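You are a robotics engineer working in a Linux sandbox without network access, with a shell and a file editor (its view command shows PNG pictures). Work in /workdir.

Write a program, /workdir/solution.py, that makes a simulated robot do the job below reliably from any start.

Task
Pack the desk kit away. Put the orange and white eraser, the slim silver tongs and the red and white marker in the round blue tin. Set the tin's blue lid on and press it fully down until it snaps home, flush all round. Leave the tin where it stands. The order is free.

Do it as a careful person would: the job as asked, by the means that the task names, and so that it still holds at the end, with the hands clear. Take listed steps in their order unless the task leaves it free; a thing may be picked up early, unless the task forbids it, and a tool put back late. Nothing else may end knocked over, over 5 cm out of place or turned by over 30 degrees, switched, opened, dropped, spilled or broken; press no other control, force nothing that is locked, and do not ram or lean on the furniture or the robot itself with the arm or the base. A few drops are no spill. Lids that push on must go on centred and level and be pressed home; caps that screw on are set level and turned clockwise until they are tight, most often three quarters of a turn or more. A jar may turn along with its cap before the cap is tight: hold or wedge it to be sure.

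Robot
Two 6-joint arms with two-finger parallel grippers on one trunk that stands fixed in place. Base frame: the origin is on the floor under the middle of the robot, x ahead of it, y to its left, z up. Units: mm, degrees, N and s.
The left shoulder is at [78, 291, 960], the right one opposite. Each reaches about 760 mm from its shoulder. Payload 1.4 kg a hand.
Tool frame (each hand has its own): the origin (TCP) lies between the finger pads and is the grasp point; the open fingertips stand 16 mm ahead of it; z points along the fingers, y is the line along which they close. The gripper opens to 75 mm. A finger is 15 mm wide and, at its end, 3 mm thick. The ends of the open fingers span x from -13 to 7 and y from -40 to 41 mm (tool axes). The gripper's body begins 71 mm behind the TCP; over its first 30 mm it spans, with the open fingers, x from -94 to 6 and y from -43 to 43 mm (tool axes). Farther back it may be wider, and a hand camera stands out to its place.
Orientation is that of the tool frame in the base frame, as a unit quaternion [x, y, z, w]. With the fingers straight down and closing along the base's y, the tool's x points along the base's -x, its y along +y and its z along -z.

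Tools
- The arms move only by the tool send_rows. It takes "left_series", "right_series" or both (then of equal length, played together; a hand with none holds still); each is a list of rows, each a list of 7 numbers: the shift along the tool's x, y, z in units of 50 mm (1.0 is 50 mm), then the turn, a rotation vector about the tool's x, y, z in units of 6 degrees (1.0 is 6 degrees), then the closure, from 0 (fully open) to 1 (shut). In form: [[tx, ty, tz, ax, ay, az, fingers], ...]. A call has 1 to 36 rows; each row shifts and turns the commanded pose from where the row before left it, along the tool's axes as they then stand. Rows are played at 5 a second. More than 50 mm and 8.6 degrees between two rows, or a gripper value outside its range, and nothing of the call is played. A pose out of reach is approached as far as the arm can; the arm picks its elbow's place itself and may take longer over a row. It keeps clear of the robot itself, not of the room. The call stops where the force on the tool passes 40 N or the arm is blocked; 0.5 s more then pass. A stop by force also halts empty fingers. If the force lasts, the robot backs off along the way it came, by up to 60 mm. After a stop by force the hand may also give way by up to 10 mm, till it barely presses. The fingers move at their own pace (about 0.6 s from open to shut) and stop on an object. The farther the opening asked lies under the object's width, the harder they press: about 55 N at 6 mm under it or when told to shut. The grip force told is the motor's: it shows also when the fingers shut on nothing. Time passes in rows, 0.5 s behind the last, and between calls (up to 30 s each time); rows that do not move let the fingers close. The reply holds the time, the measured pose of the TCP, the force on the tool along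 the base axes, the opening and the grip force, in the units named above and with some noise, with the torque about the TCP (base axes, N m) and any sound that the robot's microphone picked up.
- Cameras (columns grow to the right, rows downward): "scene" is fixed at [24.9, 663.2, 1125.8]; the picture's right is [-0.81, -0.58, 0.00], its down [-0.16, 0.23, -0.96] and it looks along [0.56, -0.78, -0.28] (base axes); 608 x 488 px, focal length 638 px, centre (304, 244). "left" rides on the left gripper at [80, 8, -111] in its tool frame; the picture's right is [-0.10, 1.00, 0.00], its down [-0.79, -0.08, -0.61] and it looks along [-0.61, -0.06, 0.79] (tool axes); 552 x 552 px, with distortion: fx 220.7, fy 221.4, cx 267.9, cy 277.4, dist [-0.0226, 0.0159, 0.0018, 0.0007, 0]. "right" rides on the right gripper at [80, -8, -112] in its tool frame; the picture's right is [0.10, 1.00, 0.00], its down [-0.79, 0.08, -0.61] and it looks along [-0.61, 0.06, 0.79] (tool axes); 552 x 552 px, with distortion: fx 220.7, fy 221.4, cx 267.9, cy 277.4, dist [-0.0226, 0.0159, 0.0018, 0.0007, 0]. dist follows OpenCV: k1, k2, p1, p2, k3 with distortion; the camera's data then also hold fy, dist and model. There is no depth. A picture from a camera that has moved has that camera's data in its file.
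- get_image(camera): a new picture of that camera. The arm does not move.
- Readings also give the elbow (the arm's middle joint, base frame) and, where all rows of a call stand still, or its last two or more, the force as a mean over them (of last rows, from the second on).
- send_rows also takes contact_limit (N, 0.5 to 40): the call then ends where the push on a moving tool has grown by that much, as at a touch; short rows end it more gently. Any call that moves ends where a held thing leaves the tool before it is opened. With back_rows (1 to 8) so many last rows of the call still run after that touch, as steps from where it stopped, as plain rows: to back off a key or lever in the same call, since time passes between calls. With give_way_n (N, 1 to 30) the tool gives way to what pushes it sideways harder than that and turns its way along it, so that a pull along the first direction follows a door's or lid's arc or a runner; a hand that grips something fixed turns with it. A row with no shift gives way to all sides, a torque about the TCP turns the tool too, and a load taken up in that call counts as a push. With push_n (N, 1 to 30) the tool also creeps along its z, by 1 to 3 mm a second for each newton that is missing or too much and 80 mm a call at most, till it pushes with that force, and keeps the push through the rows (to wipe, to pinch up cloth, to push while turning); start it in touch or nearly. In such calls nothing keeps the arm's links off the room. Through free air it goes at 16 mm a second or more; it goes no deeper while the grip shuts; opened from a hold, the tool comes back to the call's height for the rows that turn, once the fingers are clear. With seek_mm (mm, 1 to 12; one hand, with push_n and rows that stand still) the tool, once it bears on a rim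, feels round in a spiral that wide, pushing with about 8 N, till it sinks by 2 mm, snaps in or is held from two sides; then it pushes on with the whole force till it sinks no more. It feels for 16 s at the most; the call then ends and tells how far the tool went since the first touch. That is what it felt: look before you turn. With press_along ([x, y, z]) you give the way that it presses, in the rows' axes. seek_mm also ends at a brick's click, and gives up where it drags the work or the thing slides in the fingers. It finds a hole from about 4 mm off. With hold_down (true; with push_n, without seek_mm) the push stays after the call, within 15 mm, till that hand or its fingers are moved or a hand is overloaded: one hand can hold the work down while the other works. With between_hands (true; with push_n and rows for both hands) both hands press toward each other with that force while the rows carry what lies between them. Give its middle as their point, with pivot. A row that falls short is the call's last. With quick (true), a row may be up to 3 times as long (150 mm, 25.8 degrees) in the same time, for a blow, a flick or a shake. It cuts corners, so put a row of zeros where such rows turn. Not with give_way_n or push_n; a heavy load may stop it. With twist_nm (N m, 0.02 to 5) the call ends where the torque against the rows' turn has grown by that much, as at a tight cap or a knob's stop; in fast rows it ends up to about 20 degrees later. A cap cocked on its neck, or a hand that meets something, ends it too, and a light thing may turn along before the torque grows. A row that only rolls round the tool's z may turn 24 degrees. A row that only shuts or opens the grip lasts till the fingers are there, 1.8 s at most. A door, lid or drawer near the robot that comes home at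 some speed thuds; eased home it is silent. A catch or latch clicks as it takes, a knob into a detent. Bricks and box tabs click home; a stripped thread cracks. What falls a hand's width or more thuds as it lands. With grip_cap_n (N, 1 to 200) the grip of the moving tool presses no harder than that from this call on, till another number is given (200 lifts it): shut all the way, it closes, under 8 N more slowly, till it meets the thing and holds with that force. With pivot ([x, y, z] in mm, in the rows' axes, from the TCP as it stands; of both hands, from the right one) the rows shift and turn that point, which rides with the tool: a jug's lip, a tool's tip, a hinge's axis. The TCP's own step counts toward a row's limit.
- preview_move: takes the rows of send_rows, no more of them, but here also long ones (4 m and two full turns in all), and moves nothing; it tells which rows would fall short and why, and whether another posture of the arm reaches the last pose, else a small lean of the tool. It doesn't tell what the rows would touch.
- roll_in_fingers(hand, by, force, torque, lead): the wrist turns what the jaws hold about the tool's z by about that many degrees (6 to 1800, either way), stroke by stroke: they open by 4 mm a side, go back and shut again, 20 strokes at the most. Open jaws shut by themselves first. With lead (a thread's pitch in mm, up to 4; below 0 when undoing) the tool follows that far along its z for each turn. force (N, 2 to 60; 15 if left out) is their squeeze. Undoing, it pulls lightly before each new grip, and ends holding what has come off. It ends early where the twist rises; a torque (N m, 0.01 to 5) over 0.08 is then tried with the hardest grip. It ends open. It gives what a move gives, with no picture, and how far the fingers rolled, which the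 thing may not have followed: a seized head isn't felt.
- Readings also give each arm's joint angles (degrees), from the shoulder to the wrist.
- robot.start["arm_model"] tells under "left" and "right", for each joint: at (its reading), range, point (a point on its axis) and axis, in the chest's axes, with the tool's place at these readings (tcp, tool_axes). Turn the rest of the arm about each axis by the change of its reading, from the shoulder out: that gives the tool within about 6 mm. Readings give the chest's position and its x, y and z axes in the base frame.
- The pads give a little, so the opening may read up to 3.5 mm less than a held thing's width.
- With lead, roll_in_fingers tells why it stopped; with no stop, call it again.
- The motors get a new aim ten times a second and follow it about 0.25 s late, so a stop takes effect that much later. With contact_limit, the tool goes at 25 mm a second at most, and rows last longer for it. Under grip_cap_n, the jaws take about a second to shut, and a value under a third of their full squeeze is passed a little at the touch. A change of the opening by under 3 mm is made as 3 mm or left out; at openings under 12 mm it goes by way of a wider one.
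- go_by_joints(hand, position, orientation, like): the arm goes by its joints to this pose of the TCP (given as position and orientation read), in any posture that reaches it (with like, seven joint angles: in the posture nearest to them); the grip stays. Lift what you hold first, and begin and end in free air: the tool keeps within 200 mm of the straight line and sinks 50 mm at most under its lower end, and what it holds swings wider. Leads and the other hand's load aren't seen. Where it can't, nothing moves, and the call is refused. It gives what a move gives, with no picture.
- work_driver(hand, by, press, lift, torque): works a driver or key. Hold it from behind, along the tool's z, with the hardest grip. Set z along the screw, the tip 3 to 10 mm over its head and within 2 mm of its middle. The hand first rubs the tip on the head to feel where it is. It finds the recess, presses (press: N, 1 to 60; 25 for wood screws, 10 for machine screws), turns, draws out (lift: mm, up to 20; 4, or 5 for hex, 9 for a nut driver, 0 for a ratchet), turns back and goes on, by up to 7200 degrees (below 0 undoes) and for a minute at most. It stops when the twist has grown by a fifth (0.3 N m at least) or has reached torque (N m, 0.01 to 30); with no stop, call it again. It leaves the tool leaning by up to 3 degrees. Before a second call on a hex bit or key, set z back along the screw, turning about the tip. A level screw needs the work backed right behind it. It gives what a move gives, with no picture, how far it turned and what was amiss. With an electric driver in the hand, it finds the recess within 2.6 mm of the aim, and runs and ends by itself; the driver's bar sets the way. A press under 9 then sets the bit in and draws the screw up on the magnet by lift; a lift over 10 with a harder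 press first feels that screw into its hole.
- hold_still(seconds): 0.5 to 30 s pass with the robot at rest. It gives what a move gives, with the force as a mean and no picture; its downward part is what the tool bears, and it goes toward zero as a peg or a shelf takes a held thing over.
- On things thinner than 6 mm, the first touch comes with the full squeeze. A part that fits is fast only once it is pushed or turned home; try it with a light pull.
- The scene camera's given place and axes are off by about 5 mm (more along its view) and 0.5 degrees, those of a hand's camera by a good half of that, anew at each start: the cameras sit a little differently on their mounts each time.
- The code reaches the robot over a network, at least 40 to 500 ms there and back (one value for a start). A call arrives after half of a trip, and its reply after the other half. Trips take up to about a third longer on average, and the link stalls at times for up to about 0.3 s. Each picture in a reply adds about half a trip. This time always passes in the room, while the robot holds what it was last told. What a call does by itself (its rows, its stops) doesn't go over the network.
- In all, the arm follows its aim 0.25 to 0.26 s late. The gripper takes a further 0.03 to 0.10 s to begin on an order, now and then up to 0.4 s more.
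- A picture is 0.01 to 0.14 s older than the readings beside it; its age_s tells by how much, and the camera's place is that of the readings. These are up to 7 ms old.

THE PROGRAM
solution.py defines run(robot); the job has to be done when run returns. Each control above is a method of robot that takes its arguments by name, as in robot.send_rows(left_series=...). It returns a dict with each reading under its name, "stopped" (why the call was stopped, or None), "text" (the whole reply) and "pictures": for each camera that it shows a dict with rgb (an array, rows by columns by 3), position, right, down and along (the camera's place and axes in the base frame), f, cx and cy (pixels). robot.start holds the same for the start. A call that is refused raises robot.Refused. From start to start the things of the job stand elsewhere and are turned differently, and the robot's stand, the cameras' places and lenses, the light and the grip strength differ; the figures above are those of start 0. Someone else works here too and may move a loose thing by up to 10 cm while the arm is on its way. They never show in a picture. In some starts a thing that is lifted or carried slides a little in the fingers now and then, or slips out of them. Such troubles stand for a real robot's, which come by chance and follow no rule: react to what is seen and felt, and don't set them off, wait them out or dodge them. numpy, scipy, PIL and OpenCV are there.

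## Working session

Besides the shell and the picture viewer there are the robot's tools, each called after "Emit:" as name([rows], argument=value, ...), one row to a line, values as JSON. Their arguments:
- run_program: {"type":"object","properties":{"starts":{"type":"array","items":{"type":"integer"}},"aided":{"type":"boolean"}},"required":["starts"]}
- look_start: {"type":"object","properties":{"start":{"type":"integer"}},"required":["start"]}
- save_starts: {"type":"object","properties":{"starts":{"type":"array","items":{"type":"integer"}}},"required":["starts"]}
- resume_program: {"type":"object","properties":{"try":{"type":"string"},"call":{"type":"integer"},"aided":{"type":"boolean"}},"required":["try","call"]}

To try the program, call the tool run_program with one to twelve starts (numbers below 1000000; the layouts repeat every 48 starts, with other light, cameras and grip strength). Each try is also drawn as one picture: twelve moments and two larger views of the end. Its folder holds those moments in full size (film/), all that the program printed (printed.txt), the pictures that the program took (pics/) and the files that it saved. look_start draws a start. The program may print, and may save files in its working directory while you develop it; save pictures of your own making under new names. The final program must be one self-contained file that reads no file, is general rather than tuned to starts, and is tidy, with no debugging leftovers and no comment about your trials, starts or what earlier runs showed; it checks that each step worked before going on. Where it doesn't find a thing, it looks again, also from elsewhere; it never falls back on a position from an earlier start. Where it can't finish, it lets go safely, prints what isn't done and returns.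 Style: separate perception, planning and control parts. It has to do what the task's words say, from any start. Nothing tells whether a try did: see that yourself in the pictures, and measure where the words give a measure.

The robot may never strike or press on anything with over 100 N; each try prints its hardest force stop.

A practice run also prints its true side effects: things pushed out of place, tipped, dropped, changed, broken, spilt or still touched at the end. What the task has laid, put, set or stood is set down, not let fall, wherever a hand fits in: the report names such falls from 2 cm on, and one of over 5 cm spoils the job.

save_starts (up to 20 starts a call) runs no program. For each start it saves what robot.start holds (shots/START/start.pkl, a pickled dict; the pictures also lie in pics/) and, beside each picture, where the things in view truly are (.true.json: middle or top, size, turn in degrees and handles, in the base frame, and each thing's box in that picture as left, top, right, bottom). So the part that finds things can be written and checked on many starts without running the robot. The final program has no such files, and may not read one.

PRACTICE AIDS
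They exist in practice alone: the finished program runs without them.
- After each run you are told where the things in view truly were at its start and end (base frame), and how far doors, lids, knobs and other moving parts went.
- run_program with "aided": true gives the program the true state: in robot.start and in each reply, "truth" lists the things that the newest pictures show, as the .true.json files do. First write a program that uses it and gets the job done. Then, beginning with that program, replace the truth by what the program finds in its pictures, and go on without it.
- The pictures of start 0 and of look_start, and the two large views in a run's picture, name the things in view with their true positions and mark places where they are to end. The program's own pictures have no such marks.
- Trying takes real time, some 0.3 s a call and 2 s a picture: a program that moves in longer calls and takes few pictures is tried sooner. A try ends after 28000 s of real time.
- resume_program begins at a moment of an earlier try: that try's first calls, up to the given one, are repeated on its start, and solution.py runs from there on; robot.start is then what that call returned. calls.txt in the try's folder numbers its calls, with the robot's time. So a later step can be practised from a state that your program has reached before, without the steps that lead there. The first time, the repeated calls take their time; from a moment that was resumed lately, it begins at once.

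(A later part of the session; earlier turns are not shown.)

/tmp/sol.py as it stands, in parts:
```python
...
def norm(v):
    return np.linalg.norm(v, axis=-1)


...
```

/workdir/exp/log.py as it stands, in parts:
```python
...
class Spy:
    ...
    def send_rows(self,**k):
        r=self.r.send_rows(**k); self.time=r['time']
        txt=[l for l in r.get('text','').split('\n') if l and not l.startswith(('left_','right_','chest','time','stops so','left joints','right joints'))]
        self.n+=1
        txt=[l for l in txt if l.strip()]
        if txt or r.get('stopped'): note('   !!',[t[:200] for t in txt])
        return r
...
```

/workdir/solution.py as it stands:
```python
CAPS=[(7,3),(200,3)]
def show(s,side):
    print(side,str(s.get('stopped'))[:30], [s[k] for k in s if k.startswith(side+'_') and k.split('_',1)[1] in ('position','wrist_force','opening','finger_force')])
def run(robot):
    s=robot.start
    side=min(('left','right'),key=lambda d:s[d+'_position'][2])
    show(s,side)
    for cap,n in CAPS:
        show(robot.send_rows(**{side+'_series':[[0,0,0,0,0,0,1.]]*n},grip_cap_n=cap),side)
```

Emit:
resume_program(try="051_start1163", call=82)

```text
start 1163: the program ran to its end; ended at 208 s after 2 calls; force stops 1, the hardest at 40 N; side effects: none; picture: runs/057_start1163/film.png
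truly, at the start (base frame, mm): eraser middle [428.0, 105.0, 731.0], turned 107.0 degrees; stamp tin middle [570.0, 68.0, 767.0], turned 180.0 degrees; stamp tongs middle [502.0, 238.0, 726.0], turned -155.0 degrees; marker pen middle [693.0, 260.0, 734.0], turned 11.0 degrees; lid middle [520.0, -172.0, 742.0], turned 180.0 degrees; stamp tongs leg middle [498.0, 247.0, 731.0], turned to -0.0 degrees (shut 0.0, open 4.0); hole punch lever middle [590.0, 78.0, 787.0], turned to -0.0 degrees (shut 0.0, open 16.0); hole punch middle [590.0, 68.0, 748.0], turned 180.0 degrees
truly, at the end (base frame, mm): eraser middle [413.0, 98.0, 731.0], turned 87.0 degrees; stamp tin middle [570.0, 68.0, 767.0], turned 180.0 degrees; stamp tongs middle [502.0, 238.0, 726.0], turned -155.0 degrees; marker pen middle [693.0, 260.0, 734.0], turned 11.0 degrees; lid middle [520.0, -172.0, 742.0], turned 180.0 degrees; stamp tongs leg middle [498.0, 247.0, 731.0], turned to -0.0 degrees (shut 0.0, open 4.0); hole punch middle [590.0, 68.0, 748.0], turned 180.0 degrees; hole punch lever middle [590.0, 78.0, 787.0], turned to -0.0 degrees (shut 0.0, open 16.0); rubber stamp middle [770.0, -132.0, 764.0], turned 180.0 degrees
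truly, parts that move: stamp tongs leg turns from 0 (shut) to 4 (open) degrees: -0 at the start, -0 to -0 on the way, -0 at the end; hole punch lever turns from 0 (shut) to 16 (open) degrees: -0 at the start, -0 to -0 on the way, -0 at the end
left None [[421.3, 118.8, 741.1], [-4.7, 2.2, 4.0], 59.9, 0.1]
left None [[422.8, 118.3, 741.1], [-4.0, 1.6, 2.8], 49.4, 8.6]
left stopped in row 3 (left hand):  [[411.0, 118.4, 742.2], [-0.4, 0.6, -0.3], 26.2, 0.1]
```

```bash
cd /workdir && cat > dev/shuts.py <<'E'
import sys,glob,re
import numpy as np
rows={}
for pat in sys.argv[1:]:
  for d in sorted(glob.glob('/workdir/runs/'+pat)):
    try: L=open(d+'/log.txt').read().split('\n')
    except: continue
    down=None; plans={}; 
    for l in L:
        m=re.search(r'plan (left|right) (\S+) Grasp\(crosswise=(\w+), lean=array\(\[(.*?)\]\), along=array\(\[(.*?)\]\), roll=array\(\[(.*?)\]\), skew=array\(\[(.*?)\]\)',l)
        if m: plans[m.group(1)]=(float(m.group(2)),m.group(3),*[float(m.group(i)) for i in (4,5,6,7)])
        m=re.search(r'\] down \[(.*?)\]',l)
        if m: down=np.array([float(x) for x in m.group(1).split()])
        m=re.search(r'\] shut (\S+) \[(.*?)\]',l)
        if m and down is not None:
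            s=np.array([float(x) for x in m.group(2).split()]); o=float(m.group(1))
            p=min(plans.values()) if plans else None
            k='tongs' if o<12 else 'marker' if o<19.5 else 'eraser'
            rows.setdefault(k,[]).append((np.linalg.norm((s-down)[:2]),down[2],s[2],o,d.split('/')[-1],p)); down=None; plans={}
for k,v in rows.items():
    a=np.array([r[:3] for r in v]); print(k,len(v),'lateral pct',np.percentile(a[:,0],(50,75,90,100)).round(1),'down z',np.percentile(a[:,1],(0,25,50,75,100)).round(1),'shut z',np.percentile(a[:,2],(0,25,50,75,100)).round(1))
    for r in sorted(v,key=lambda r:-r[0])[:8]: print('   ',round(r[0],1),*r[1:])
E
python3 dev/shuts.py '03[5-7]*' '04[34]*'
```

```text
eraser 61 lateral pct [ 1.4  2.9  7.4 13. ] down z [-1.9  0.8  1.3  2.8  6.8] shut z [-2.4  1.   1.8  2.9  5.6]
    13.0 2.5 2.8 21.1 037_start443 (3.35, 'False', -18.4, 12.2, -4.2, -17.4)
    9.8 4.5 5.6 21.0 044_start579 (3.96, 'False', -16.0, 20.0, -9.2, 7.7)
    9.6 5.9 5.0 21.2 036_start291 (3.2, 'False', -5.3, 18.3, -7.4, 3.0)
    9.1 6.8 5.3 21.1 037_start435 (3.13, 'False', -5.4, 18.4, -6.9, 2.3)
    8.9 1.5 2.9 21.0 035_start288 (4.35, 'False', 10.2, 21.5, -5.3, 2.6)
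    8.1 3.6 4.3 21.2 043_start565 (3.5, 'False', 39.4, -9.4, -8.0, -2.3)
    7.4 3.6 3.2 21.1 036_start290 (3.26, 'False', -24.0, 17.7, -3.2, 0.6)
    5.6 0.9 2.7 21.0 043_start570 (3.49, 'False', 6.2, 20.0, 2.7, -4.2)
tongs 71 lateral pct [2.6 4.2 5.3 8.6] down z [-1.   0.1  0.9  1.3  2.9] shut z [-2.6  0.3  0.9  1.5  3.4]
    8.6 -0.6 -2.4 0.0 035_start301 (3.49, 'True', 37.4, -3.0, -12.4, 3.8)
    7.2 -0.6 -1.7 6.5 037_start439 (1.19, 'False', 43.2, 13.4, 0.2, -0.8)
    7.1 -0.8 -0.4 6.9 043_start570 (0.51, 'False', 42.9, -13.2, -0.2, 0.2)
    6.7 -0.7 -0.3 7.0 036_start328 (4.12, 'False', 43.4, 16.3, -2.6, -1.0)
    6.3 -0.0 3.4 0.0 035_start293 (2.87, 'True', 23.5, -1.0, -11.3, 4.5)
    5.7 0.8 0.8 6.9 043_start561 (0.86, 'False', 40.9, 12.5, -0.5, 0.2)
    5.7 1.3 1.2 6.8 036_start290 (0.54, 'False', 39.4, 6.4, 0.0, -0.4)
    5.3 2.2 2.5 7.0 037_start448 (0.53, 'False', 41.5, 7.9, 0.0, -0.6)
marker 65 lateral pct [1.7 2.5 3.5 9. ] down z [-4.  -1.8 -1.2 -0.3  2.5] shut z [-3.4 -1.4 -0.4  0.2  3. ]
    9.0 -1.3 0.2 16.6 037_start293 (0.45, 'False', 7.2, 12.7, 5.4, 1.8)
    7.9 1.7 1.6 15.6 036_start317 (0.99, 'False', 42.9, 18.9, -1.3, 0.3)
    7.8 -0.5 0.6 15.8 036_start293 (0.3, 'False', 7.4, -11.3, 3.4, 2.0)
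    6.7 -1.5 -0.5 18.0 035_start293 (0.51, 'False', 12.9, 19.3, 4.4, 3.8)
    4.4 -1.4 -1.0 18.3 044_start576 (1.35, 'False', 43.8, 16.4, -1.7, 0.2)
    4.3 -0.9 -2.2 15.2 036_start290 (0.73, 'False', 33.7, -32.9, -3.7, -1.2)
    3.5 -1.3 -2.4 15.5 043_start564 (1.28, 'False', 35.5, 16.6, 13.3, 12.3)
    3.5 -1.2 -0.2 15.3 043_start562 (1.6, 'False', 43.5, -36.9, 1.9, 7.8)
```

```bash
cd /workdir && cat > exp/p1.py <<'E'
import numpy as np
from scipy.spatial.transform import Rotation
def show(s,side):
    print(side,str(s.get('stopped'))[:30], [s[k] for k in s if k.startswith(side+'_') and k.split('_',1)[1] in ('position','wrist_force','opening','finger_force')])
def run(robot):
    s=robot.start
    side=min(('left','right'),key=lambda d:s[d+'_position'][2])
    show(s,side)
    up=Rotation.from_quat(s[side+'_orientation']).as_matrix()[2]
    c=1-s[side+'_opening']/75
    show(robot.send_rows(**{side+'_series':[[*map(float,up*D/50),0,0,0,c]]}),side)
    for cap,n in ((200,3),(200,1)):
        show(robot.send_rows(**{side+'_series':[[0,0,0,0,0,0,1.]]*n},grip_cap_n=cap),side)
E
(echo "D=7"; cat exp/p1.py) > solution.py
```

```text
(no output)
```

Emit:
resume_program(try="051_start1155", call=83)

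```text
start 1155: the program ran to its end; ended at 195 s after 3 calls; force stops 0; side effects: eraser is still touched; picture: runs/058_start1155/film.png
truly, at the start (base frame, mm): eraser middle [471.0, -76.0, 731.0], turned 83.0 degrees; stamp tin middle [620.0, -90.0, 767.0], turned 180.0 degrees; stamp tongs middle [601.0, 61.0, 726.0], turned -111.0 degrees; marker pen middle [645.0, 186.0, 734.0], turned -47.0 degrees; lid middle [570.0, -330.0, 742.0], turned 180.0 degrees; stamp tongs leg middle [591.0, 64.0, 731.0], turned to -0.0 degrees (shut 0.0, open 4.0); hole punch lever middle [640.0, -80.0, 787.0], turned to -0.0 degrees (shut 0.0, open 16.0); hole punch middle [640.0, -90.0, 748.0], turned 180.0 degrees
truly, at the end (base frame, mm): eraser middle [460.0, -75.0, 731.0], turned 91.0 degrees; stamp tin middle [620.0, -90.0, 767.0], turned 180.0 degrees; stamp tongs middle [601.0, 61.0, 726.0], turned -111.0 degrees; marker pen middle [645.0, 186.0, 734.0], turned -47.0 degrees; lid middle [570.0, -330.0, 742.0], turned 180.0 degrees; hole punch middle [640.0, -90.0, 748.0], turned 180.0 degrees; hole punch lever middle [640.0, -80.0, 787.0], turned to -0.0 degrees (shut 0.0, open 16.0); stamp tongs leg middle [591.0, 64.0, 731.0], turned to -0.0 degrees (shut 0.0, open 4.0); rubber stamp middle [820.0, -290.0, 764.0], turned 180.0 degrees
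truly, parts that move: stamp tongs leg turns from 0 (shut) to 4 (open) degrees: -0 at the start, -0 to -0 on the way, -0 at the end; hole punch lever turns from 0 (shut) to 16 (open) degrees: -0 at the start, -0 to -0 on the way, -0 at the end
right None [[463.9, -97.0, 747.1], [-2.9, -1.2, 2.6], 48.1, 0.0]
right None [[462.7, -97.3, 747.6], [-0.1, -0.2, -1.6], 48.1, 0.1]
right None [[456.5, -96.6, 747.9], [-1.8, -0.9, -0.1], 21.0, 57.7]
right None [[456.5, -96.6, 747.9], [-1.1, -1.2, -0.4], 21.0, 58.1]
```

Emit:
resume_program(try="051_start1163", call=82)

```text
start 1163: the program ran to its end; ended at 205 s after 3 calls; force stops 0; side effects: eraser is still touched; picture: runs/059_start1163/film.png
truly, at the start (base frame, mm): eraser middle [428.0, 105.0, 731.0], turned 107.0 degrees; stamp tin middle [570.0, 68.0, 767.0], turned 180.0 degrees; stamp tongs middle [502.0, 238.0, 726.0], turned -155.0 degrees; marker pen middle [693.0, 260.0, 734.0], turned 11.0 degrees; lid middle [520.0, -172.0, 742.0], turned 180.0 degrees; stamp tongs leg middle [498.0, 247.0, 731.0], turned to -0.0 degrees (shut 0.0, open 4.0); hole punch lever middle [590.0, 78.0, 787.0], turned to -0.0 degrees (shut 0.0, open 16.0); hole punch middle [590.0, 68.0, 748.0], turned 180.0 degrees
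truly, at the end (base frame, mm): eraser middle [416.0, 86.0, 732.0], turned 86.0 degrees; stamp tin middle [570.0, 68.0, 767.0], turned 180.0 degrees; stamp tongs middle [502.0, 238.0, 726.0], turned -155.0 degrees; marker pen middle [693.0, 260.0, 734.0], turned 11.0 degrees; lid middle [520.0, -172.0, 742.0], turned 180.0 degrees; stamp tongs leg middle [498.0, 247.0, 731.0], turned to -0.0 degrees (shut 0.0, open 4.0); hole punch lever middle [590.0, 78.0, 787.0], turned to -0.0 degrees (shut 0.0, open 16.0); hole punch middle [590.0, 68.0, 748.0], turned 180.0 degrees; rubber stamp middle [770.0, -132.0, 764.0], turned 180.0 degrees
truly, parts that move: stamp tongs leg turns from 0 (shut) to 4 (open) degrees: -0 at the start, -0 to -0 on the way, -0 at the end; hole punch lever turns from 0 (shut) to 16 (open) degrees: -0 at the start, -0 to -0 on the way, -0 at the end
left None [[421.3, 118.8, 741.1], [-4.7, 2.2, 4.0], 59.9, 0.1]
left None [[421.3, 118.6, 741.6], [-0.3, 0.0, -1.2], 60.0, 0.1]
left None [[417.1, 118.7, 743.4], [-0.7, 0.3, 0.2], 20.8, 55.2]
left None [[417.2, 118.7, 743.5], [-0.6, -0.2, -0.5], 20.8, 55.5]
```

```bash
cd /workdir && cp final_v2.py solution.py && md5sum solution.py && python3 dev/ends.py '051*' pics/ends051.png
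```

```text
a8b20d85051bfb1541bea35b739912c2  solution.py
```

View /workdir/pics/ends051.png

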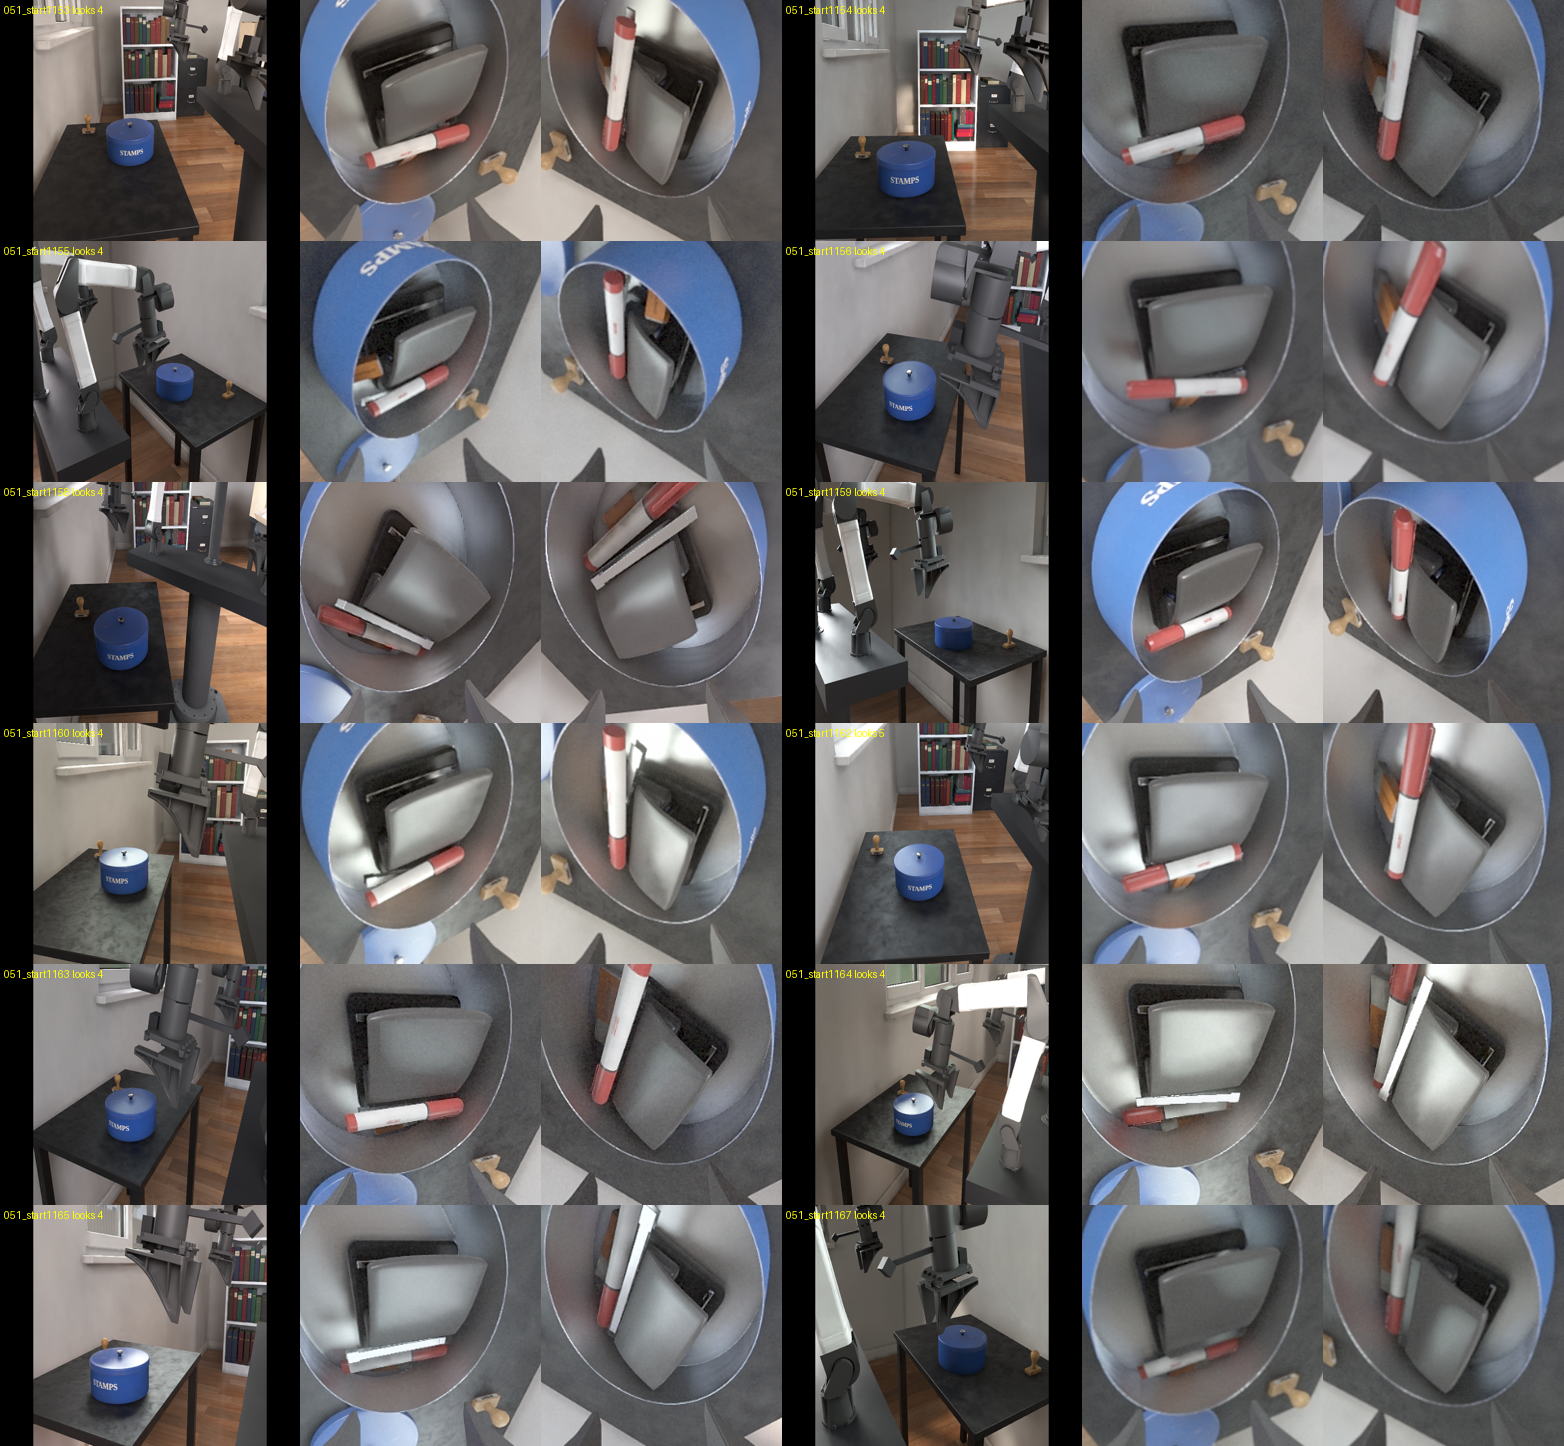

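```bash
cd /workdir && python3 - <<'E'
import glob,numpy as np
from PIL import Image
L=sorted(glob.glob('runs/051_start1159/pics/*_left.png'))
print([l.split('/')[-1] for l in L[11:]])
o=Image.new('RGB',(1000,250))
for i,f in enumerate(L[12:16]):
    a=np.asarray(Image.open(f).convert('RGB').crop((150,40,400,290))).astype(float)
    o.paste(Image.fromarray((255*(a/255)**.6).astype(np.uint8)),(250*i,0))
o.save('pics/v1159.png')
E
```

```text
['044_left.png', '091_left.png', '094_left.png', '127_left.png', '130_left.png', '135_left.png', '159_left.png', '162_left.png', '167_left.png', '189_left.png', '192_left.png']
```

View /workdir/pics/v1159.png

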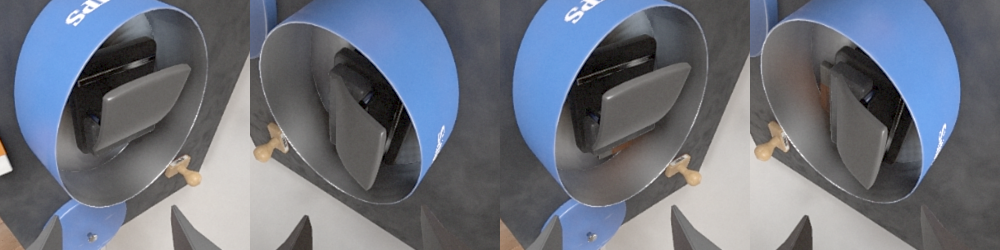

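Emit:
run_program(starts=[1168,1169,1171,1172,1173,1174,1176,1177,1178,1180,1181,1182])

```text
start 1168: the program ran to its end; ended at 510 s after 233 calls; force stops 0; side effects: none; picture: runs/060_start1168/film.png
truly, at the start (base frame, mm): eraser middle [435.0, -32.0, 731.0], turned -72.0 degrees; stamp tin middle [570.0, -15.0, 767.0], turned 180.0 degrees; stamp tongs middle [418.0, 156.0, 726.0], turned 171.0 degrees; marker pen middle [559.0, 248.0, 734.0], turned 160.0 degrees; lid middle [520.0, -255.0, 742.0], turned 180.0 degrees; stamp tongs leg middle [420.0, 166.0, 731.0], turned to -0.0 degrees (shut 0.0, open 4.0); hole punch lever middle [590.0, -5.0, 787.0], turned to -0.0 degrees (shut 0.0, open 16.0); hole punch middle [590.0, -15.0, 748.0], turned 180.0 degrees
truly, at the end (base frame, mm): eraser middle [563.0, -85.0, 740.0], turned 23.0 degrees; stamp tin middle [570.0, -15.0, 767.0], turned 180.0 degrees; stamp tongs middle [585.0, -48.0, 768.0], turned -90.0 degrees; marker pen middle [576.0, -48.0, 782.0], turned 165.0 degrees; lid middle [570.0, -15.0, 813.0], turned -156.0 degrees
truly, parts that move: stamp tongs leg turns from 0 (shut) to 4 (open) degrees: -0 at the start, -0 to 3.5 on the way, 0.6 at the end; hole punch lever turns from 0 (shut) to 16 (open) degrees: -0 at the start, -0 to -0 on the way, -0 at the end
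eraser: the fingers did not close on it
Done: the three things are in the tin and its lid is home.

start 1169: the program ran to its end; ended at 449 s after 224 calls; force stops 0; side effects: none; picture: runs/060_start1169/film.png
truly, at the start (base frame, mm): eraser middle [464.0, 36.0, 731.0], turned -117.0 degrees; stamp tin middle [626.0, 0.0, 767.0], turned 180.0 degrees; stamp tongs middle [484.0, 226.0, 726.0], turned 10.0 degrees; marker pen middle [573.0, 272.0, 734.0], turned -172.0 degrees; lid middle [576.0, -240.0, 742.0], turned -180.0 degrees; stamp tongs leg middle [486.0, 216.0, 731.0], turned to -0.0 degrees (shut 0.0, open 4.0); hole punch lever middle [646.0, 10.0, 787.0], turned to -0.0 degrees (shut 0.0, open 16.0)
truly, at the end (base frame, mm): eraser middle [627.0, -76.0, 735.0], turned -178.0 degrees; stamp tin middle [626.0, 0.0, 767.0], turned -180.0 degrees; stamp tongs middle [623.0, -60.0, 734.0], turned -90.0 degrees; marker pen middle [629.0, -58.0, 753.0], turned -177.0 degrees; lid middle [626.0, 0.0, 814.0], turned -159.0 degrees
truly, parts that move: stamp tongs leg turns from 0 (shut) to 4 (open) degrees: -0 at the start, -0 to 2.2 on the way, 0 at the end; hole punch lever turns from 0 (shut) to 16 (open) degrees: -0 at the start, -0 to -0 on the way, -0 at the end
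tongs: the fingers did not close on it
Done: the three things are in the tin and its lid is home.

start 1171: the program ran to its end; ended at 524 s after 262 calls; force stops 0; side effects: none; picture: runs/060_start1171/film.png
truly, at the start (base frame, mm): eraser middle [485.0, -105.0, 731.0], turned 129.0 degrees; stamp tin middle [626.0, -50.0, 767.0], turned 180.0 degrees; stamp tongs middle [456.0, 45.0, 726.0], turned -104.0 degrees; marker pen middle [519.0, 214.0, 734.0], turned 151.0 degrees; lid middle [576.0, -290.0, 742.0], turned 180.0 degrees; stamp tongs leg middle [446.0, 47.0, 731.0], turned to -0.0 degrees (shut 0.0, open 4.0); hole punch lever middle [646.0, -40.0, 787.0], turned to -0.0 degrees (shut 0.0, open 16.0); hole punch middle [646.0, -50.0, 748.0], turned 180.0 degrees
truly, at the end (base frame, mm): eraser middle [565.0, -75.0, 754.0], turned 11.0 degrees; stamp tin middle [626.0, -50.0, 767.0], turned 180.0 degrees; marker pen middle [624.0, -108.0, 753.0], turned 178.0 degrees; lid middle [626.0, -50.0, 813.0], turned -158.0 degrees
truly, parts that move: stamp tongs leg turns from 0 (shut) to 4 (open) degrees: -0 at the start, -0 to 0.4 on the way, 0 at the end; hole punch lever turns from 0 (shut) to 16 (open) degrees: -0 at the start, -0 to -0 on the way, -0 at the end
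tongs: it does not show in the tin
Done: the three things are in the tin and its lid is home.

start 1172: the program ran to its end; ended at 442 s after 226 calls; force stops 0; side effects: eraser was let fall 3 cm into its place; picture: runs/060_start1172/film.png
truly, at the start (base frame, mm): eraser middle [528.0, 48.0, 731.0], turned -85.0 degrees; stamp tin middle [656.0, 50.0, 767.0], turned 180.0 degrees; stamp tongs middle [530.0, 224.0, 726.0], turned -179.0 degrees; marker pen middle [730.0, 244.0, 734.0], turned 115.0 degrees; lid middle [606.0, -190.0, 742.0], turned -180.0 degrees; stamp tongs leg middle [530.0, 234.0, 731.0], turned to -0.0 degrees (shut 0.0, open 4.0); hole punch lever middle [676.0, 60.0, 787.0], turned to -0.0 degrees (shut 0.0, open 16.0)
truly, at the end (base frame, mm): stamp tin middle [656.0, 50.0, 767.0], turned 180.0 degrees; lid middle [656.0, 50.0, 814.0], turned -161.0 degrees
truly, parts that move: stamp tongs leg turns from 0 (shut) to 4 (open) degrees: -0 at the start, -0 to 2.6 on the way, 0.5 at the end; hole punch lever turns from 0 (shut) to 16 (open) degrees: -0 at the start, -0 to -0 on the way, -0 at the end
Done: the three things are in the tin and its lid is home.

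start 1173: the program ran to its end; ended at 417 s after 205 calls; force stops 0; side effects: none; picture: runs/060_start1173/film.png
truly, at the start (base frame, mm): eraser middle [462.0, -41.0, 731.0], turned -100.0 degrees; stamp tin middle [620.0, -3.0, 767.0], turned 180.0 degrees; stamp tongs middle [546.0, 217.0, 726.0], turned 142.0 degrees; marker pen middle [701.0, 266.0, 734.0], turned 33.0 degrees; lid middle [570.0, -243.0, 742.0], turned 180.0 degrees; stamp tongs leg middle [552.0, 225.0, 731.0], turned to -0.0 degrees (shut 0.0, open 4.0); hole punch lever middle [640.0, 7.0, 787.0], turned to -0.0 degrees (shut 0.0, open 16.0); hole punch middle [640.0, -3.0, 748.0], turned 180.0 degrees
truly, at the end (base frame, mm): eraser middle [557.0, -6.0, 748.0], turned 9.0 degrees; stamp tin middle [620.0, -3.0, 767.0], turned 180.0 degrees; stamp tongs middle [612.0, -62.0, 730.0], turned 87.0 degrees; marker pen middle [620.0, -60.0, 751.0], turned 0.0 degrees; lid middle [620.0, -3.0, 814.0], turned -159.0 degrees
truly, parts that move: stamp tongs leg turns from 0 (shut) to 4 (open) degrees: -0 at the start, -0 to 3.8 on the way, -0 at the end; hole punch lever turns from 0 (shut) to 16 (open) degrees: -0 at the start, -0 to -0 on the way, -0 at the end
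Done: the three things are in the tin and its lid is home.

start 1174: the program ran to its end; ended at 455 s after 221 calls; force stops 0; side effects: eraser was let fall 4 cm into its place; picture: runs/060_start1174/film.png
truly, at the start (base frame, mm): eraser middle [423.0, -85.0, 731.0], turned 179.0 degrees; stamp tin middle [570.0, 4.0, 767.0], turned 180.0 degrees; stamp tongs middle [423.0, 173.0, 726.0], turned 9.0 degrees; marker pen middle [596.0, 194.0, 734.0], turned 53.0 degrees; lid middle [520.0, -236.0, 742.0], turned -180.0 degrees; stamp tongs leg middle [425.0, 163.0, 731.0], turned to -0.0 degrees (shut 0.0, open 4.0); hole punch lever middle [590.0, 14.0, 787.0], turned to -0.0 degrees (shut 0.0, open 16.0); hole punch middle [590.0, 4.0, 748.0], turned 180.0 degrees
truly, at the end (base frame, mm): eraser middle [586.0, -67.0, 735.0], turned -176.0 degrees; stamp tin middle [570.0, 4.0, 767.0], turned -180.0 degrees; stamp tongs middle [583.0, -31.0, 768.0], turned 89.0 degrees; marker pen middle [572.0, -52.0, 747.0], turned 2.0 degrees; lid middle [570.0, 4.0, 814.0], turned -157.0 degrees
truly, parts that move: stamp tongs leg turns from 0 (shut) to 4 (open) degrees: -0 at the start, -0 to 2.7 on the way, -0 at the end; hole punch lever turns from 0 (shut) to 16 (open) degrees: -0 at the start, -0 to -0 on the way, -0 at the end
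Done: the three things are in the tin and its lid is home.

start 1176: the program ran to its end; ended at 518 s after 244 calls; force stops 0; side effects: none; picture: runs/060_start1176/film.png
truly, at the start (base frame, mm): eraser middle [413.0, 99.0, 731.0], turned 79.0 degrees; stamp tin middle [570.0, 49.0, 767.0], turned 180.0 degrees; stamp tongs middle [437.0, 248.0, 726.0], turned -137.0 degrees; marker pen middle [587.0, 242.0, 734.0], turned 141.0 degrees; lid middle [520.0, -191.0, 742.0], turned 180.0 degrees; stamp tongs leg middle [430.0, 255.0, 731.0], turned to -0.0 degrees (shut 0.0, open 4.0); hole punch lever middle [590.0, 59.0, 787.0], turned to -0.0 degrees (shut 0.0, open 16.0); hole punch middle [590.0, 49.0, 748.0], turned 180.0 degrees
truly, at the end (base frame, mm): stamp tin middle [570.0, 49.0, 767.0], turned 180.0 degrees; lid middle [570.0, 49.0, 814.0], turned -158.0 degrees
truly, parts that move: stamp tongs leg turns from 0 (shut) to 4 (open) degrees: -0 at the start, -0 to 4 on the way, 0.5 at the end; hole punch lever turns from 0 (shut) to 16 (open) degrees: -0 at the start, -0 to -0 on the way, -0 at the end
tongs: it slipped out of the fingers
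Done: the three things are in the tin and its lid is home.

start 1177: the program ran to its end; ended at 473 s after 217 calls; force stops 0; side effects: none; picture: runs/060_start1177/film.png
truly, at the start (base frame, mm): eraser middle [425.0, -51.0, 731.0], turned -175.0 degrees; stamp tin middle [570.0, 48.0, 767.0], turned 180.0 degrees; stamp tongs middle [416.0, 247.0, 726.0], turned 11.0 degrees; marker pen middle [526.0, 249.0, 734.0], turned -62.0 degrees; lid middle [520.0, -192.0, 742.0], turned -180.0 degrees; stamp tongs leg middle [418.0, 237.0, 731.0], turned to -0.0 degrees (shut 0.0, open 4.0); hole punch lever middle [590.0, 58.0, 787.0], turned to -0.0 degrees (shut 0.0, open 16.0); hole punch middle [590.0, 48.0, 748.0], turned 180.0 degrees
truly, at the end (base frame, mm): stamp tin middle [570.0, 48.0, 767.0], turned -180.0 degrees; lid middle [570.0, 49.0, 814.0], turned -159.0 degrees
truly, parts that move: stamp tongs leg turns from 0 (shut) to 4 (open) degrees: -0 at the start, -0 to 4 on the way, 0.4 at the end; hole punch lever turns from 0 (shut) to 16 (open) degrees: -0 at the start, -0 to -0 on the way, -0 at the end
Done: the three things are in the tin and its lid is home.

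start 1178: the program ran to its end; ended at 417 s after 209 calls; force stops 0; side effects: none; picture: runs/060_start1178/film.png
truly, at the start (base frame, mm): eraser middle [433.0, -99.0, 731.0], turned 64.0 degrees; stamp tin middle [570.0, -108.0, 767.0], turned 180.0 degrees; stamp tongs middle [441.0, 141.0, 726.0], turned 114.0 degrees; marker pen middle [583.0, 71.0, 734.0], turned 151.0 degrees; lid middle [520.0, -348.0, 742.0], turned 180.0 degrees; stamp tongs leg middle [450.0, 145.0, 731.0], turned to -0.0 degrees (shut 0.0, open 4.0); hole punch lever middle [590.0, -98.0, 787.0], turned to -0.0 degrees (shut 0.0, open 16.0); hole punch middle [590.0, -108.0, 748.0], turned 180.0 degrees
truly, at the end (base frame, mm): eraser middle [578.0, -186.0, 735.0], turned 8.0 degrees; stamp tin middle [570.0, -108.0, 767.0], turned -180.0 degrees; stamp tongs middle [561.0, -165.0, 730.0], turned 89.0 degrees; marker pen middle [572.0, -166.0, 752.0], turned -178.0 degrees; lid middle [570.0, -108.0, 814.0], turned -152.0 degrees; stamp tongs leg middle [571.0, -166.0, 735.0], turned to -0.0 degrees (shut 0.0, open 4.0); hole punch lever middle [590.0, -98.0, 787.0], turned to -0.0 degrees (shut 0.0, open 16.0)
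truly, parts that move: stamp tongs leg turns from 0 (shut) to 4 (open) degrees: -0 at the start, -0 to -0 on the way, -0 at the end; hole punch lever turns from 0 (shut) to 16 (open) degrees: -0 at the start, -0 to -0 on the way, -0 at the end
Done: the three things are in the tin and its lid is home.

start 1180: the program ran to its end; ended at 420 s after 224 calls; force stops 0; side effects: eraser was let fall 3 cm into its place; picture: runs/060_start1180/film.png
truly, at the start (base frame, mm): eraser middle [440.0, 16.0, 731.0], turned -4.0 degrees; stamp tin middle [608.0, 50.0, 767.0], turned 180.0 degrees; stamp tongs middle [458.0, 317.0, 726.0], turned -73.0 degrees; marker pen middle [683.0, 228.0, 734.0], turned -3.0 degrees; lid middle [558.0, -190.0, 742.0], turned 180.0 degrees; stamp tongs leg middle [448.0, 314.0, 731.0], turned to -0.0 degrees (shut 0.0, open 4.0); hole punch lever middle [628.0, 60.0, 787.0], turned to -0.0 degrees (shut 0.0, open 16.0); hole punch middle [628.0, 50.0, 748.0], turned 180.0 degrees
truly, at the end (base frame, mm): stamp tin middle [608.0, 50.0, 767.0], turned 180.0 degrees; lid middle [608.0, 50.0, 814.0], turned -160.0 degrees
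truly, parts that move: stamp tongs leg turns from 0 (shut) to 4 (open) degrees: -0 at the start, -0 to 1.3 on the way, -0 at the end; hole punch lever turns from 0 (shut) to 16 (open) degrees: -0 at the start, -0 to -0 on the way, -0 at the end
Done: the three things are in the tin and its lid is home.

start 1181: the program ran to its end; ended at 480 s after 239 calls; force stops 0; side effects: none; picture: runs/060_start1181/film.png
truly, at the start (base frame, mm): eraser middle [434.0, -14.0, 731.0], turned 131.0 degrees; stamp tin middle [640.0, 0.0, 767.0], turned 180.0 degrees; stamp tongs middle [618.0, 179.0, 726.0], turned -1.0 degrees; marker pen middle [609.0, 284.0, 734.0], turned 176.0 degrees; lid middle [590.0, -240.0, 742.0], turned 180.0 degrees; stamp tongs leg middle [618.0, 169.0, 731.0], turned to -0.0 degrees (shut 0.0, open 4.0); hole punch lever middle [660.0, 10.0, 787.0], turned to -0.0 degrees (shut 0.0, open 16.0)
truly, at the end (base frame, mm): eraser middle [644.0, -66.0, 754.0], turned 41.0 degrees; stamp tin middle [640.0, 0.0, 767.0], turned 180.0 degrees; stamp tongs middle [635.0, -34.0, 768.0], turned 89.0 degrees; marker pen middle [646.0, -35.0, 782.0], turned 177.0 degrees; lid middle [640.0, 0.0, 814.0], turned -159.0 degrees
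truly, parts that move: stamp tongs leg turns from 0 (shut) to 4 (open) degrees: -0 at the start, -0 to 0.9 on the way, 0.5 at the end; hole punch lever turns from 0 (shut) to 16 (open) degrees: -0 at the start, -0 to -0 on the way, -0 at the end
eraser: the fingers did not close on it
Done: the three things are in the tin and its lid is home.

start 1182: the program ran to its end; ended at 554 s after 276 calls; force stops 0; side effects: none; picture: runs/060_start1182/film.png
truly, at the start (base frame, mm): eraser middle [427.0, 61.0, 731.0], turned 64.0 degrees; stamp tin middle [570.0, 118.0, 767.0], turned 180.0 degrees; stamp tongs middle [470.0, 288.0, 726.0], turned 180.0 degrees; marker pen middle [658.0, 305.0, 734.0], turned -42.0 degrees; lid middle [520.0, -122.0, 742.0], turned 180.0 degrees; stamp tongs leg middle [470.0, 298.0, 731.0], turned to -0.0 degrees (shut 0.0, open 4.0); hole punch lever middle [590.0, 128.0, 787.0], turned to -0.0 degrees (shut 0.0, open 16.0); hole punch middle [590.0, 118.0, 748.0], turned 180.0 degrees
truly, at the end (base frame, mm): stamp tin middle [570.0, 118.0, 767.0], turned 180.0 degrees; lid middle [571.0, 118.0, 814.0], turned -156.0 degrees
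truly, parts that move: stamp tongs leg turns from 0 (shut) to 4 (open) degrees: -0 at the start, -0 to 0.6 on the way, 0.4 at the end; hole punch lever turns from 0 (shut) to 16 (open) degrees: -0 at the start, -0 to -0 on the way, -0 at the end
marker: it slipped out of the fingers
lid: it slipped out of the fingers
lid: it slipped out of the fingers
Done: the three things are in the tin and its lid is home.
```

```bash
cd /workdir && cat > dev/erel.py <<'E'
import sys,glob,re
import numpy as np
for pat in sys.argv[1:]:
  for d in sorted(glob.glob('/workdir/runs/'+pat)):
    try: L=open(d+'/log.txt').read().split('\n')
    except: continue
    low=[]
    for l in L:
        m=re.search(r'release (\S+) air (\S+) \[(.*?)\]',l)
        if m: rel=(float(m.group(1)),float(m.group(2)),[round(float(x)) for x in m.group(3).split()]); low=[]
        m=re.search(r'lower (\S+) \[(.*?)\]',l)
        if m: low.append((float(m.group(1)),[float(x) for x in m.group(2).split()]))
        m=re.search(r'truth set eraser .*?\[(.*?)\] tilt (\S+) model tilt (\S+) z \[(\S+), (\S+)\]',l)
        if m:
            z0,z1=float(m.group(4)),float(m.group(5))
            above=-low[-1][0]-low[-1][1][2]
            if (z0+z1)/2>=float(__import__('os').environ.get('Z',760)):
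                print(d.split('/')[-1],'mid',(z0+z1)/2,'foot',z0,'tilt',m.group(2),m.group(3),'plan',rel,'above plan',round(above,1),'n',len(low),'lat',low[-1][1][:2],'err',m.group(1))
E
python3 dev/erel.py '03[5-7]*' '04[34]*'
```

```text
035_start290 mid 760.0 foot 737.0 tilt 33 34.66 plan (3.41, 0.75, [-41, -45, -45]) above plan -7.2 n 4 lat [1.6, 5.4] err  0.  -0.4  2.5
035_start297 mid 764.0 foot 742.0 tilt 31 29.12 plan (2.79, 0.0, [4, -57, -48]) above plan 1.4 n 3 lat [-0.6, 5.5] err  1.5 -1.1  0.1
035_start323 mid 773.0 foot 749.0 tilt 37 37.11 plan (9.76, 10.01, [-13, -54, -31]) above plan -8.1 n 4 lat [-4.4, 1.2] err  1.5 -0.4  1.9
035_start329 mid 771.5 foot 747.0 tilt 39 36.54 plan (5.46, 0.0, [1, -53, -36]) above plan -4.4 n 4 lat [-6.5, 2.6] err -2.8 -1.6  1.7
035_start335 mid 769.0 foot 745.0 tilt 38 37.59 plan (4.0, 0.1, [-12, -58, -45]) above plan 2.3 n 3 lat [-3.8, 2.2] err 1.4 0.6 2.2
036_start308 mid 762.5 foot 751.0 tilt 27 34.29 plan (5.46, 0.0, [-7, -63, -42]) above plan -5.0 n 4 lat [-5.6, 2.9] err  1.5 -0.5 -0.8
036_start323 mid 765.0 foot 735.0 tilt 54 53.34 plan (6.13, 0.67, [2, -55, -43]) above plan -4.8 n 4 lat [-6.9, 4.8] err -0.8 -0.8  2.7
036_start328 mid 762.5 foot 735.0 tilt 46 45.71 plan (4.48, 0.08, [14, -55, -44]) above plan -4.2 n 4 lat [-5.0, 3.1] err -0.9 -1.2  0.8
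036_start329 mid 764.0 foot 733.0 tilt 59 56.56 plan (5.5, 0.29, [2, -56, -44]) above plan -2.6 n 4 lat [-6.5, 5.2] err -0.1 -0.5  0.3
043_start560 mid 772.0 foot 758.0 tilt 16 15.98 plan (5.52, 0.0, [8, -51, -39]) above plan -1.7 n 4 lat [-5.9, 4.3] err -0.   0.4  2.8
043_start562 mid 761.0 foot 729.0 tilt 64 61.72 plan (3.55, 0.0, [-15, -62, -49]) above plan 0.5 n 3 lat [-2.6, 2.3] err  0.8  0.  -0.2
043_start563 mid 766.0 foot 736.0 tilt 55 53.31 plan (6.24, 0.36, [3, -56, -42]) above plan -4.8 n 4 lat [-5.8, 4.1] err -1.7 -0.   3.3
043_start565 mid 766.5 foot 750.0 tilt 19 23.13 plan (4.17, 0.0, [0, -56, -44]) above plan -3.6 n 4 lat [-1.2, 0.9] err  5.4 -8.1  3.6
043_start568 mid 763.0 foot 734.0 tilt 52 48.51 plan (4.36, 0.0, [17, -55, -45]) above plan -3.9 n 4 lat [-5.6, 3.1] err  0.7 -0.9  1.8
043_start569 mid 766.0 foot 735.0 tilt 58 55.67 plan (5.42, 0.22, [1, -56, -44]) above plan -3.6 n 4 lat [-5.8, 4.1] err  0.5 -0.7  3.6
044_start573 mid 775.0 foot 765.0 tilt 19 18.35 plan (2.72, 0.0, [19, -65, -54]) above plan 19.4 n 1 lat [-6.1, -0.5] err  0.6  1.1 -0.9
```

```bash
cd /workdir && cat > dev/above.py <<'E'
import sys,glob,re
import numpy as np
n={}
for pat in sys.argv[1:]:
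  for d in sorted(glob.glob('/workdir/runs/'+pat)):
    try: L=open(d+'/log.txt').read().split('\n')
    except: continue
    low=[]
    for l in L:
        m=re.search(r'release (\S+) air (\S+) \[(.*?)\]',l)
        if m: rel=(float(m.group(1)),float(m.group(2)),[round(float(x)) for x in m.group(3).split()]); low=[]
        m=re.search(r'lower (\S+) \[(.*?)\]',l)
        if m: low.append((float(m.group(1)),[float(x) for x in m.group(2).split()]))
        m=re.search(r'truth set (eraser|tongs|marker) .*?\[(.*?)\] tilt (\S+) model tilt (\S+) z \[(\S+), (\S+)\]',l)
        if m and low:
            z0,z1=float(m.group(5)),float(m.group(6))
            above=-low[-1][0]-low[-1][1][2]
            n.setdefault(m.group(1),[]).append((above,(z0+z1)/2))
            if above>7 or (z0+z1)/2>{'eraser':772,'tongs':779,'marker':790}[m.group(1)]:
                print(d.split('/')[-1],m.group(1),'mid',(z0+z1)/2,'foot',z0,'tilt',m.group(3),m.group(4),'plan',rel,'above',round(above,1),'n',len(low),'err',m.group(2))
for k,v in n.items(): print(k,len(v),np.percentile(v,(5,50,95,100),axis=0).T.round(0).tolist())
E
python3 dev/above.py '03[1-7]*' '04[2-4]*'
```

```text
031_start291 eraser mid 781.0 foot 770.0 tilt 10 10.3 plan (0.41, 0.0, [1, -37, -29]) above 1.6 n 3 err  4.6 -2.4 -1.7
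031_start291 marker mid 793.0 foot 767.0 tilt 19 21.09 plan (0.95, 0.0, [-1, -37, -25]) above 7.5 n 2 err -1.1 -3.9  0.1
031_start293 eraser mid 778.0 foot 767.0 tilt 12 5.53 plan (0.17, 0.0, [-4, -38, -31]) above -6.4 n 4 err  2.8 -0.4  5.5
031_start294 eraser mid 776.0 foot 769.0 tilt 6 3.27 plan (0.03, 0.0, [-14, -38, -34]) above -0.9 n 3 err  0.7 -0.2  0.6
031_start295 eraser mid 781.5 foot 775.0 tilt 3 9.85 plan (0.34, 0.0, [20, -37, -29]) above -0.6 n 3 err  2.2 -1.   1.4
031_start297 eraser mid 778.0 foot 771.0 tilt 2 3.23 plan (0.17, 0.0, [-5, -37, -30]) above -3.7 n 4 err  0.1 -0.3  1.6
031_start297 marker mid 799.0 foot 769.0 tilt 20 14.66 plan (0.51, 0.0, [-1, -37, -27]) above 18.5 n 1 err -1.5 -1.4 -3.3
031_start308 eraser mid 782.5 foot 770.0 tilt 16 15.52 plan (1.01, 0.0, [4, -36, -28]) above -0.2 n 3 err  1.2 -0.4  0.3
031_start319 eraser mid 782.5 foot 770.0 tilt 13 12.68 plan (0.62, 0.0, [-6, -37, -25]) above -3.1 n 4 err -0.1 -1.3  0.7
031_start323 eraser mid 789.0 foot 770.0 tilt 24 23.92 plan (2.78, 1.1, [-7, -35, -23]) above 0.8 n 3 err 0.9 2.  1.1
031_start324 eraser mid 775.5 foot 769.0 tilt 3 7.3 plan (0.35, 0.0, [8, -37, -28]) above -0.2 n 3 err  0.8 -0.2 -6.4
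031_start324 marker mid 790.5 foot 768.0 tilt 25 13.66 plan (0.33, 0.0, [0, -37, -28]) above 6.4 n 3 err  0.2 -0.7  1.8
031_start328 eraser mid 785.5 foot 771.0 tilt 15 13.86 plan (0.98, 0.0, [-5, -37, -26]) above -0.5 n 3 err -1.5  1.3  1.1
031_start329 eraser mid 786.0 foot 770.0 tilt 22 23.62 plan (1.32, 0.0, [-18, -36, -24]) above 1.2 n 3 err  0.1 -0.7 -1.1
031_start335 eraser mid 778.5 foot 765.0 tilt 15 14.26 plan (0.79, 0.16, [-18, -36, -26]) above -5.6 n 4 err -0.9 -2.1 -0.2
033_start249 tongs mid 786.5 foot 767.0 tilt 18 8.64 plan (0.11, 0.0, [14, -34, -33]) above -9.6 n 4 err -2.4  1.  19.8
033_start249 eraser mid 796.5 foot 789.0 tilt 9 5.37 plan (0.18, 0.0, [0, -37, -30]) above 16.2 n 1 err  0.7 -4.6 -0.6
033_start249 marker mid 790.5 foot 767.0 tilt 13 9.04 plan (0.29, 0.0, [0, -37, -29]) above 8.4 n 2 err -2.4 -2.7  0.4
033_start297 marker mid 795.5 foot 775.0 tilt 10 10.38 plan (0.42, 0.0, [-1, -37, -27]) above 10.1 n 2 err  72.9 -37.3   1.9
033_start308 eraser mid 780.5 foot 768.0 tilt 16 16.31 plan (0.91, 0.0, [4, -36, -29]) above -0.5 n 3 err 1.1 1.8 0. 
033_start308 marker mid 791.5 foot 768.0 tilt 18 16.3 plan (0.58, 0.0, [0, -36, -27]) above 10.3 n 2 err -2.  -0.5 -2.2
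033_start323 eraser mid 787.5 foot 770.0 tilt 22 21.64 plan (2.68, 2.62, [-15, -33, -23]) above -0.8 n 4 err -0.2  0.4  0.9
033_start323 marker mid 801.0 foot 772.0 tilt 18 18.93 plan (1.42, 0.0, [-2, -37, -23]) above 16.3 n 1 err -2.1  1.9 -1.7
033_start324 eraser mid 777.0 foot 769.0 tilt 4 8.46 plan (0.3, 0.0, [-5, -38, -28]) above -6.1 n 4 err  0.2 -1.2  1.5
033_start324 marker mid 791.5 foot 776.0 tilt 12 12.68 plan (0.32, 0.0, [0, -37, -29]) above 9.5 n 2 err -1.1  0.7  1.5
033_start328 tongs mid 782.5 foot 760.0 tilt 34 33.58 plan (3.18, 0.0, [1, -35, -22]) above -2.7 n 4 err  0.8  0.  -2.2
033_start328 eraser mid 788.5 foot 775.0 tilt 15 14.6 plan (1.21, 0.69, [-4, -35, -24]) above 2.5 n 3 err -1.4  1.3 -0.6
033_start329 eraser mid 785.5 foot 769.0 tilt 21 21.96 plan (1.36, 0.0, [-19, -36, -24]) above 1.0 n 3 err  0.2 -1.3 -2.8
033_start335 eraser mid 783.0 foot 769.0 tilt 15 14.09 plan (0.89, 0.0, [-18, -36, -25]) above -2.3 n 4 err  0.7 -1.9  0. 
033_start345 eraser mid 805.0 foot 798.0 tilt 4 7.04 plan (0.32, 0.0, [7, -37, -29]) above 19.0 n 1 err  8.5 -2.5  4. 
033_start345 marker mid 804.0 foot 786.0 tilt 8 8.56 plan (0.33, 0.0, [0, -37, -28]) above 18.2 n 1 err -1.8  1.9  4.6
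034_start288 tongs mid 794.5 foot 789.0 tilt 10 10.01 plan (0.27, 0.0, [-8, 8, -11]) above -3.1 n 4 err  0.   0.2 -0.2
034_start288 eraser mid 787.0 foot 776.0 tilt 32 35.63 plan (0.16, 0.0, [6, -14, -23]) above -2.0 n 4 err  1.7 -1.2  2. 
034_start290 tongs mid 792.5 foot 788.0 tilt 25 27.84 plan (0.23, 0.0, [-6, 8, -12]) above -4.4 n 4 err -1.8 -2.8 -0.1
034_start290 eraser mid 789.5 foot 777.0 tilt 33 32.8 plan (0.19, 0.0, [32, -14, -22]) above -0.5 n 3 err  1.4 -2.   1.8
034_start297 tongs mid 793.0 foot 791.0 tilt 2 10.01 plan (0.67, 0.0, [-6, 8, -9]) above -8.1 n 4 err -1.9 -2.2  2.4
034_start297 eraser mid 791.0 foot 779.0 tilt 26 24.3 plan (0.24, 0.0, [4, -14, -22]) above 3.3 n 3 err  2.   1.1 -0.8
034_start301 tongs mid 792.5 foot 787.0 tilt 25 28.55 plan (0.14, 0.0, [-3, 8, -12]) above -4.2 n 4 err  1.4 -0.2  1.3
034_start301 eraser mid 788.5 foot 772.0 tilt 26 25.11 plan (0.24, 0.0, [-6, -14, -22]) above -0.1 n 3 err  0.5 -0.4  0.2
034_start329 tongs mid 799.0 foot 785.0 tilt 19 19.67 plan (0.5, 0.0, [-9, 8, -11]) above -0.8 n 4 err -0.8  2.3  1.9
034_start329 eraser mid 798.0 foot 781.0 tilt 22 22.42 plan (1.44, 0.0, [-6, -13, -17]) above 3.8 n 3 err -0.1  2.1  0.6
035_start323 eraser mid 773.0 foot 749.0 tilt 37 37.11 plan (9.76, 10.01, [-13, -54, -31]) above -8.1 n 4 err  1.5 -0.4  1.9
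035_start328 tongs mid 780.0 foot 759.0 tilt 37 39.6 plan (5.15, 1.15, [-1, -36, -28]) above 1.5 n 3 err -2.9 -1.5 -2.9
036_start317 tongs mid 782.0 foot 775.0 tilt 6 10.28 plan (0.37, 0.0, [-16, -36, -34]) above 7.6 n 2 err 2.6 4.  0.6
036_start317 marker mid 789.5 foot 764.0 tilt 15 14.8 plan (0.55, 0.0, [0, -36, -27]) above 8.1 n 2 err  0.7  1.5 -0.6
037_start439 marker mid 786.5 foot 759.0 tilt 17 20.15 plan (0.97, 0.0, [-8, -37, -28]) above 8.8 n 2 err -1.5 -0.4 -4.1
043_start567 marker mid 791.0 foot 760.0 tilt 20 20.47 plan (0.65, 0.0, [-1, -37, -27]) above 11.0 n 2 err -0.8 -0.9 -3.1
044_start573 eraser mid 775.0 foot 765.0 tilt 19 18.35 plan (2.72, 0.0, [19, -65, -54]) above 19.4 n 1 err  0.6  1.1 -0.9
tongs 83 [[-10.0, -7.0, 0.0, 8.0], [768.0, 770.0, 792.0, 799.0]]
eraser 83 [[-7.0, -1.0, 4.0, 19.0], [751.0, 760.0, 789.0, 805.0]]
marker 86 [[-8.0, -1.0, 10.0, 18.0], [776.0, 782.0, 793.0, 804.0]]
```

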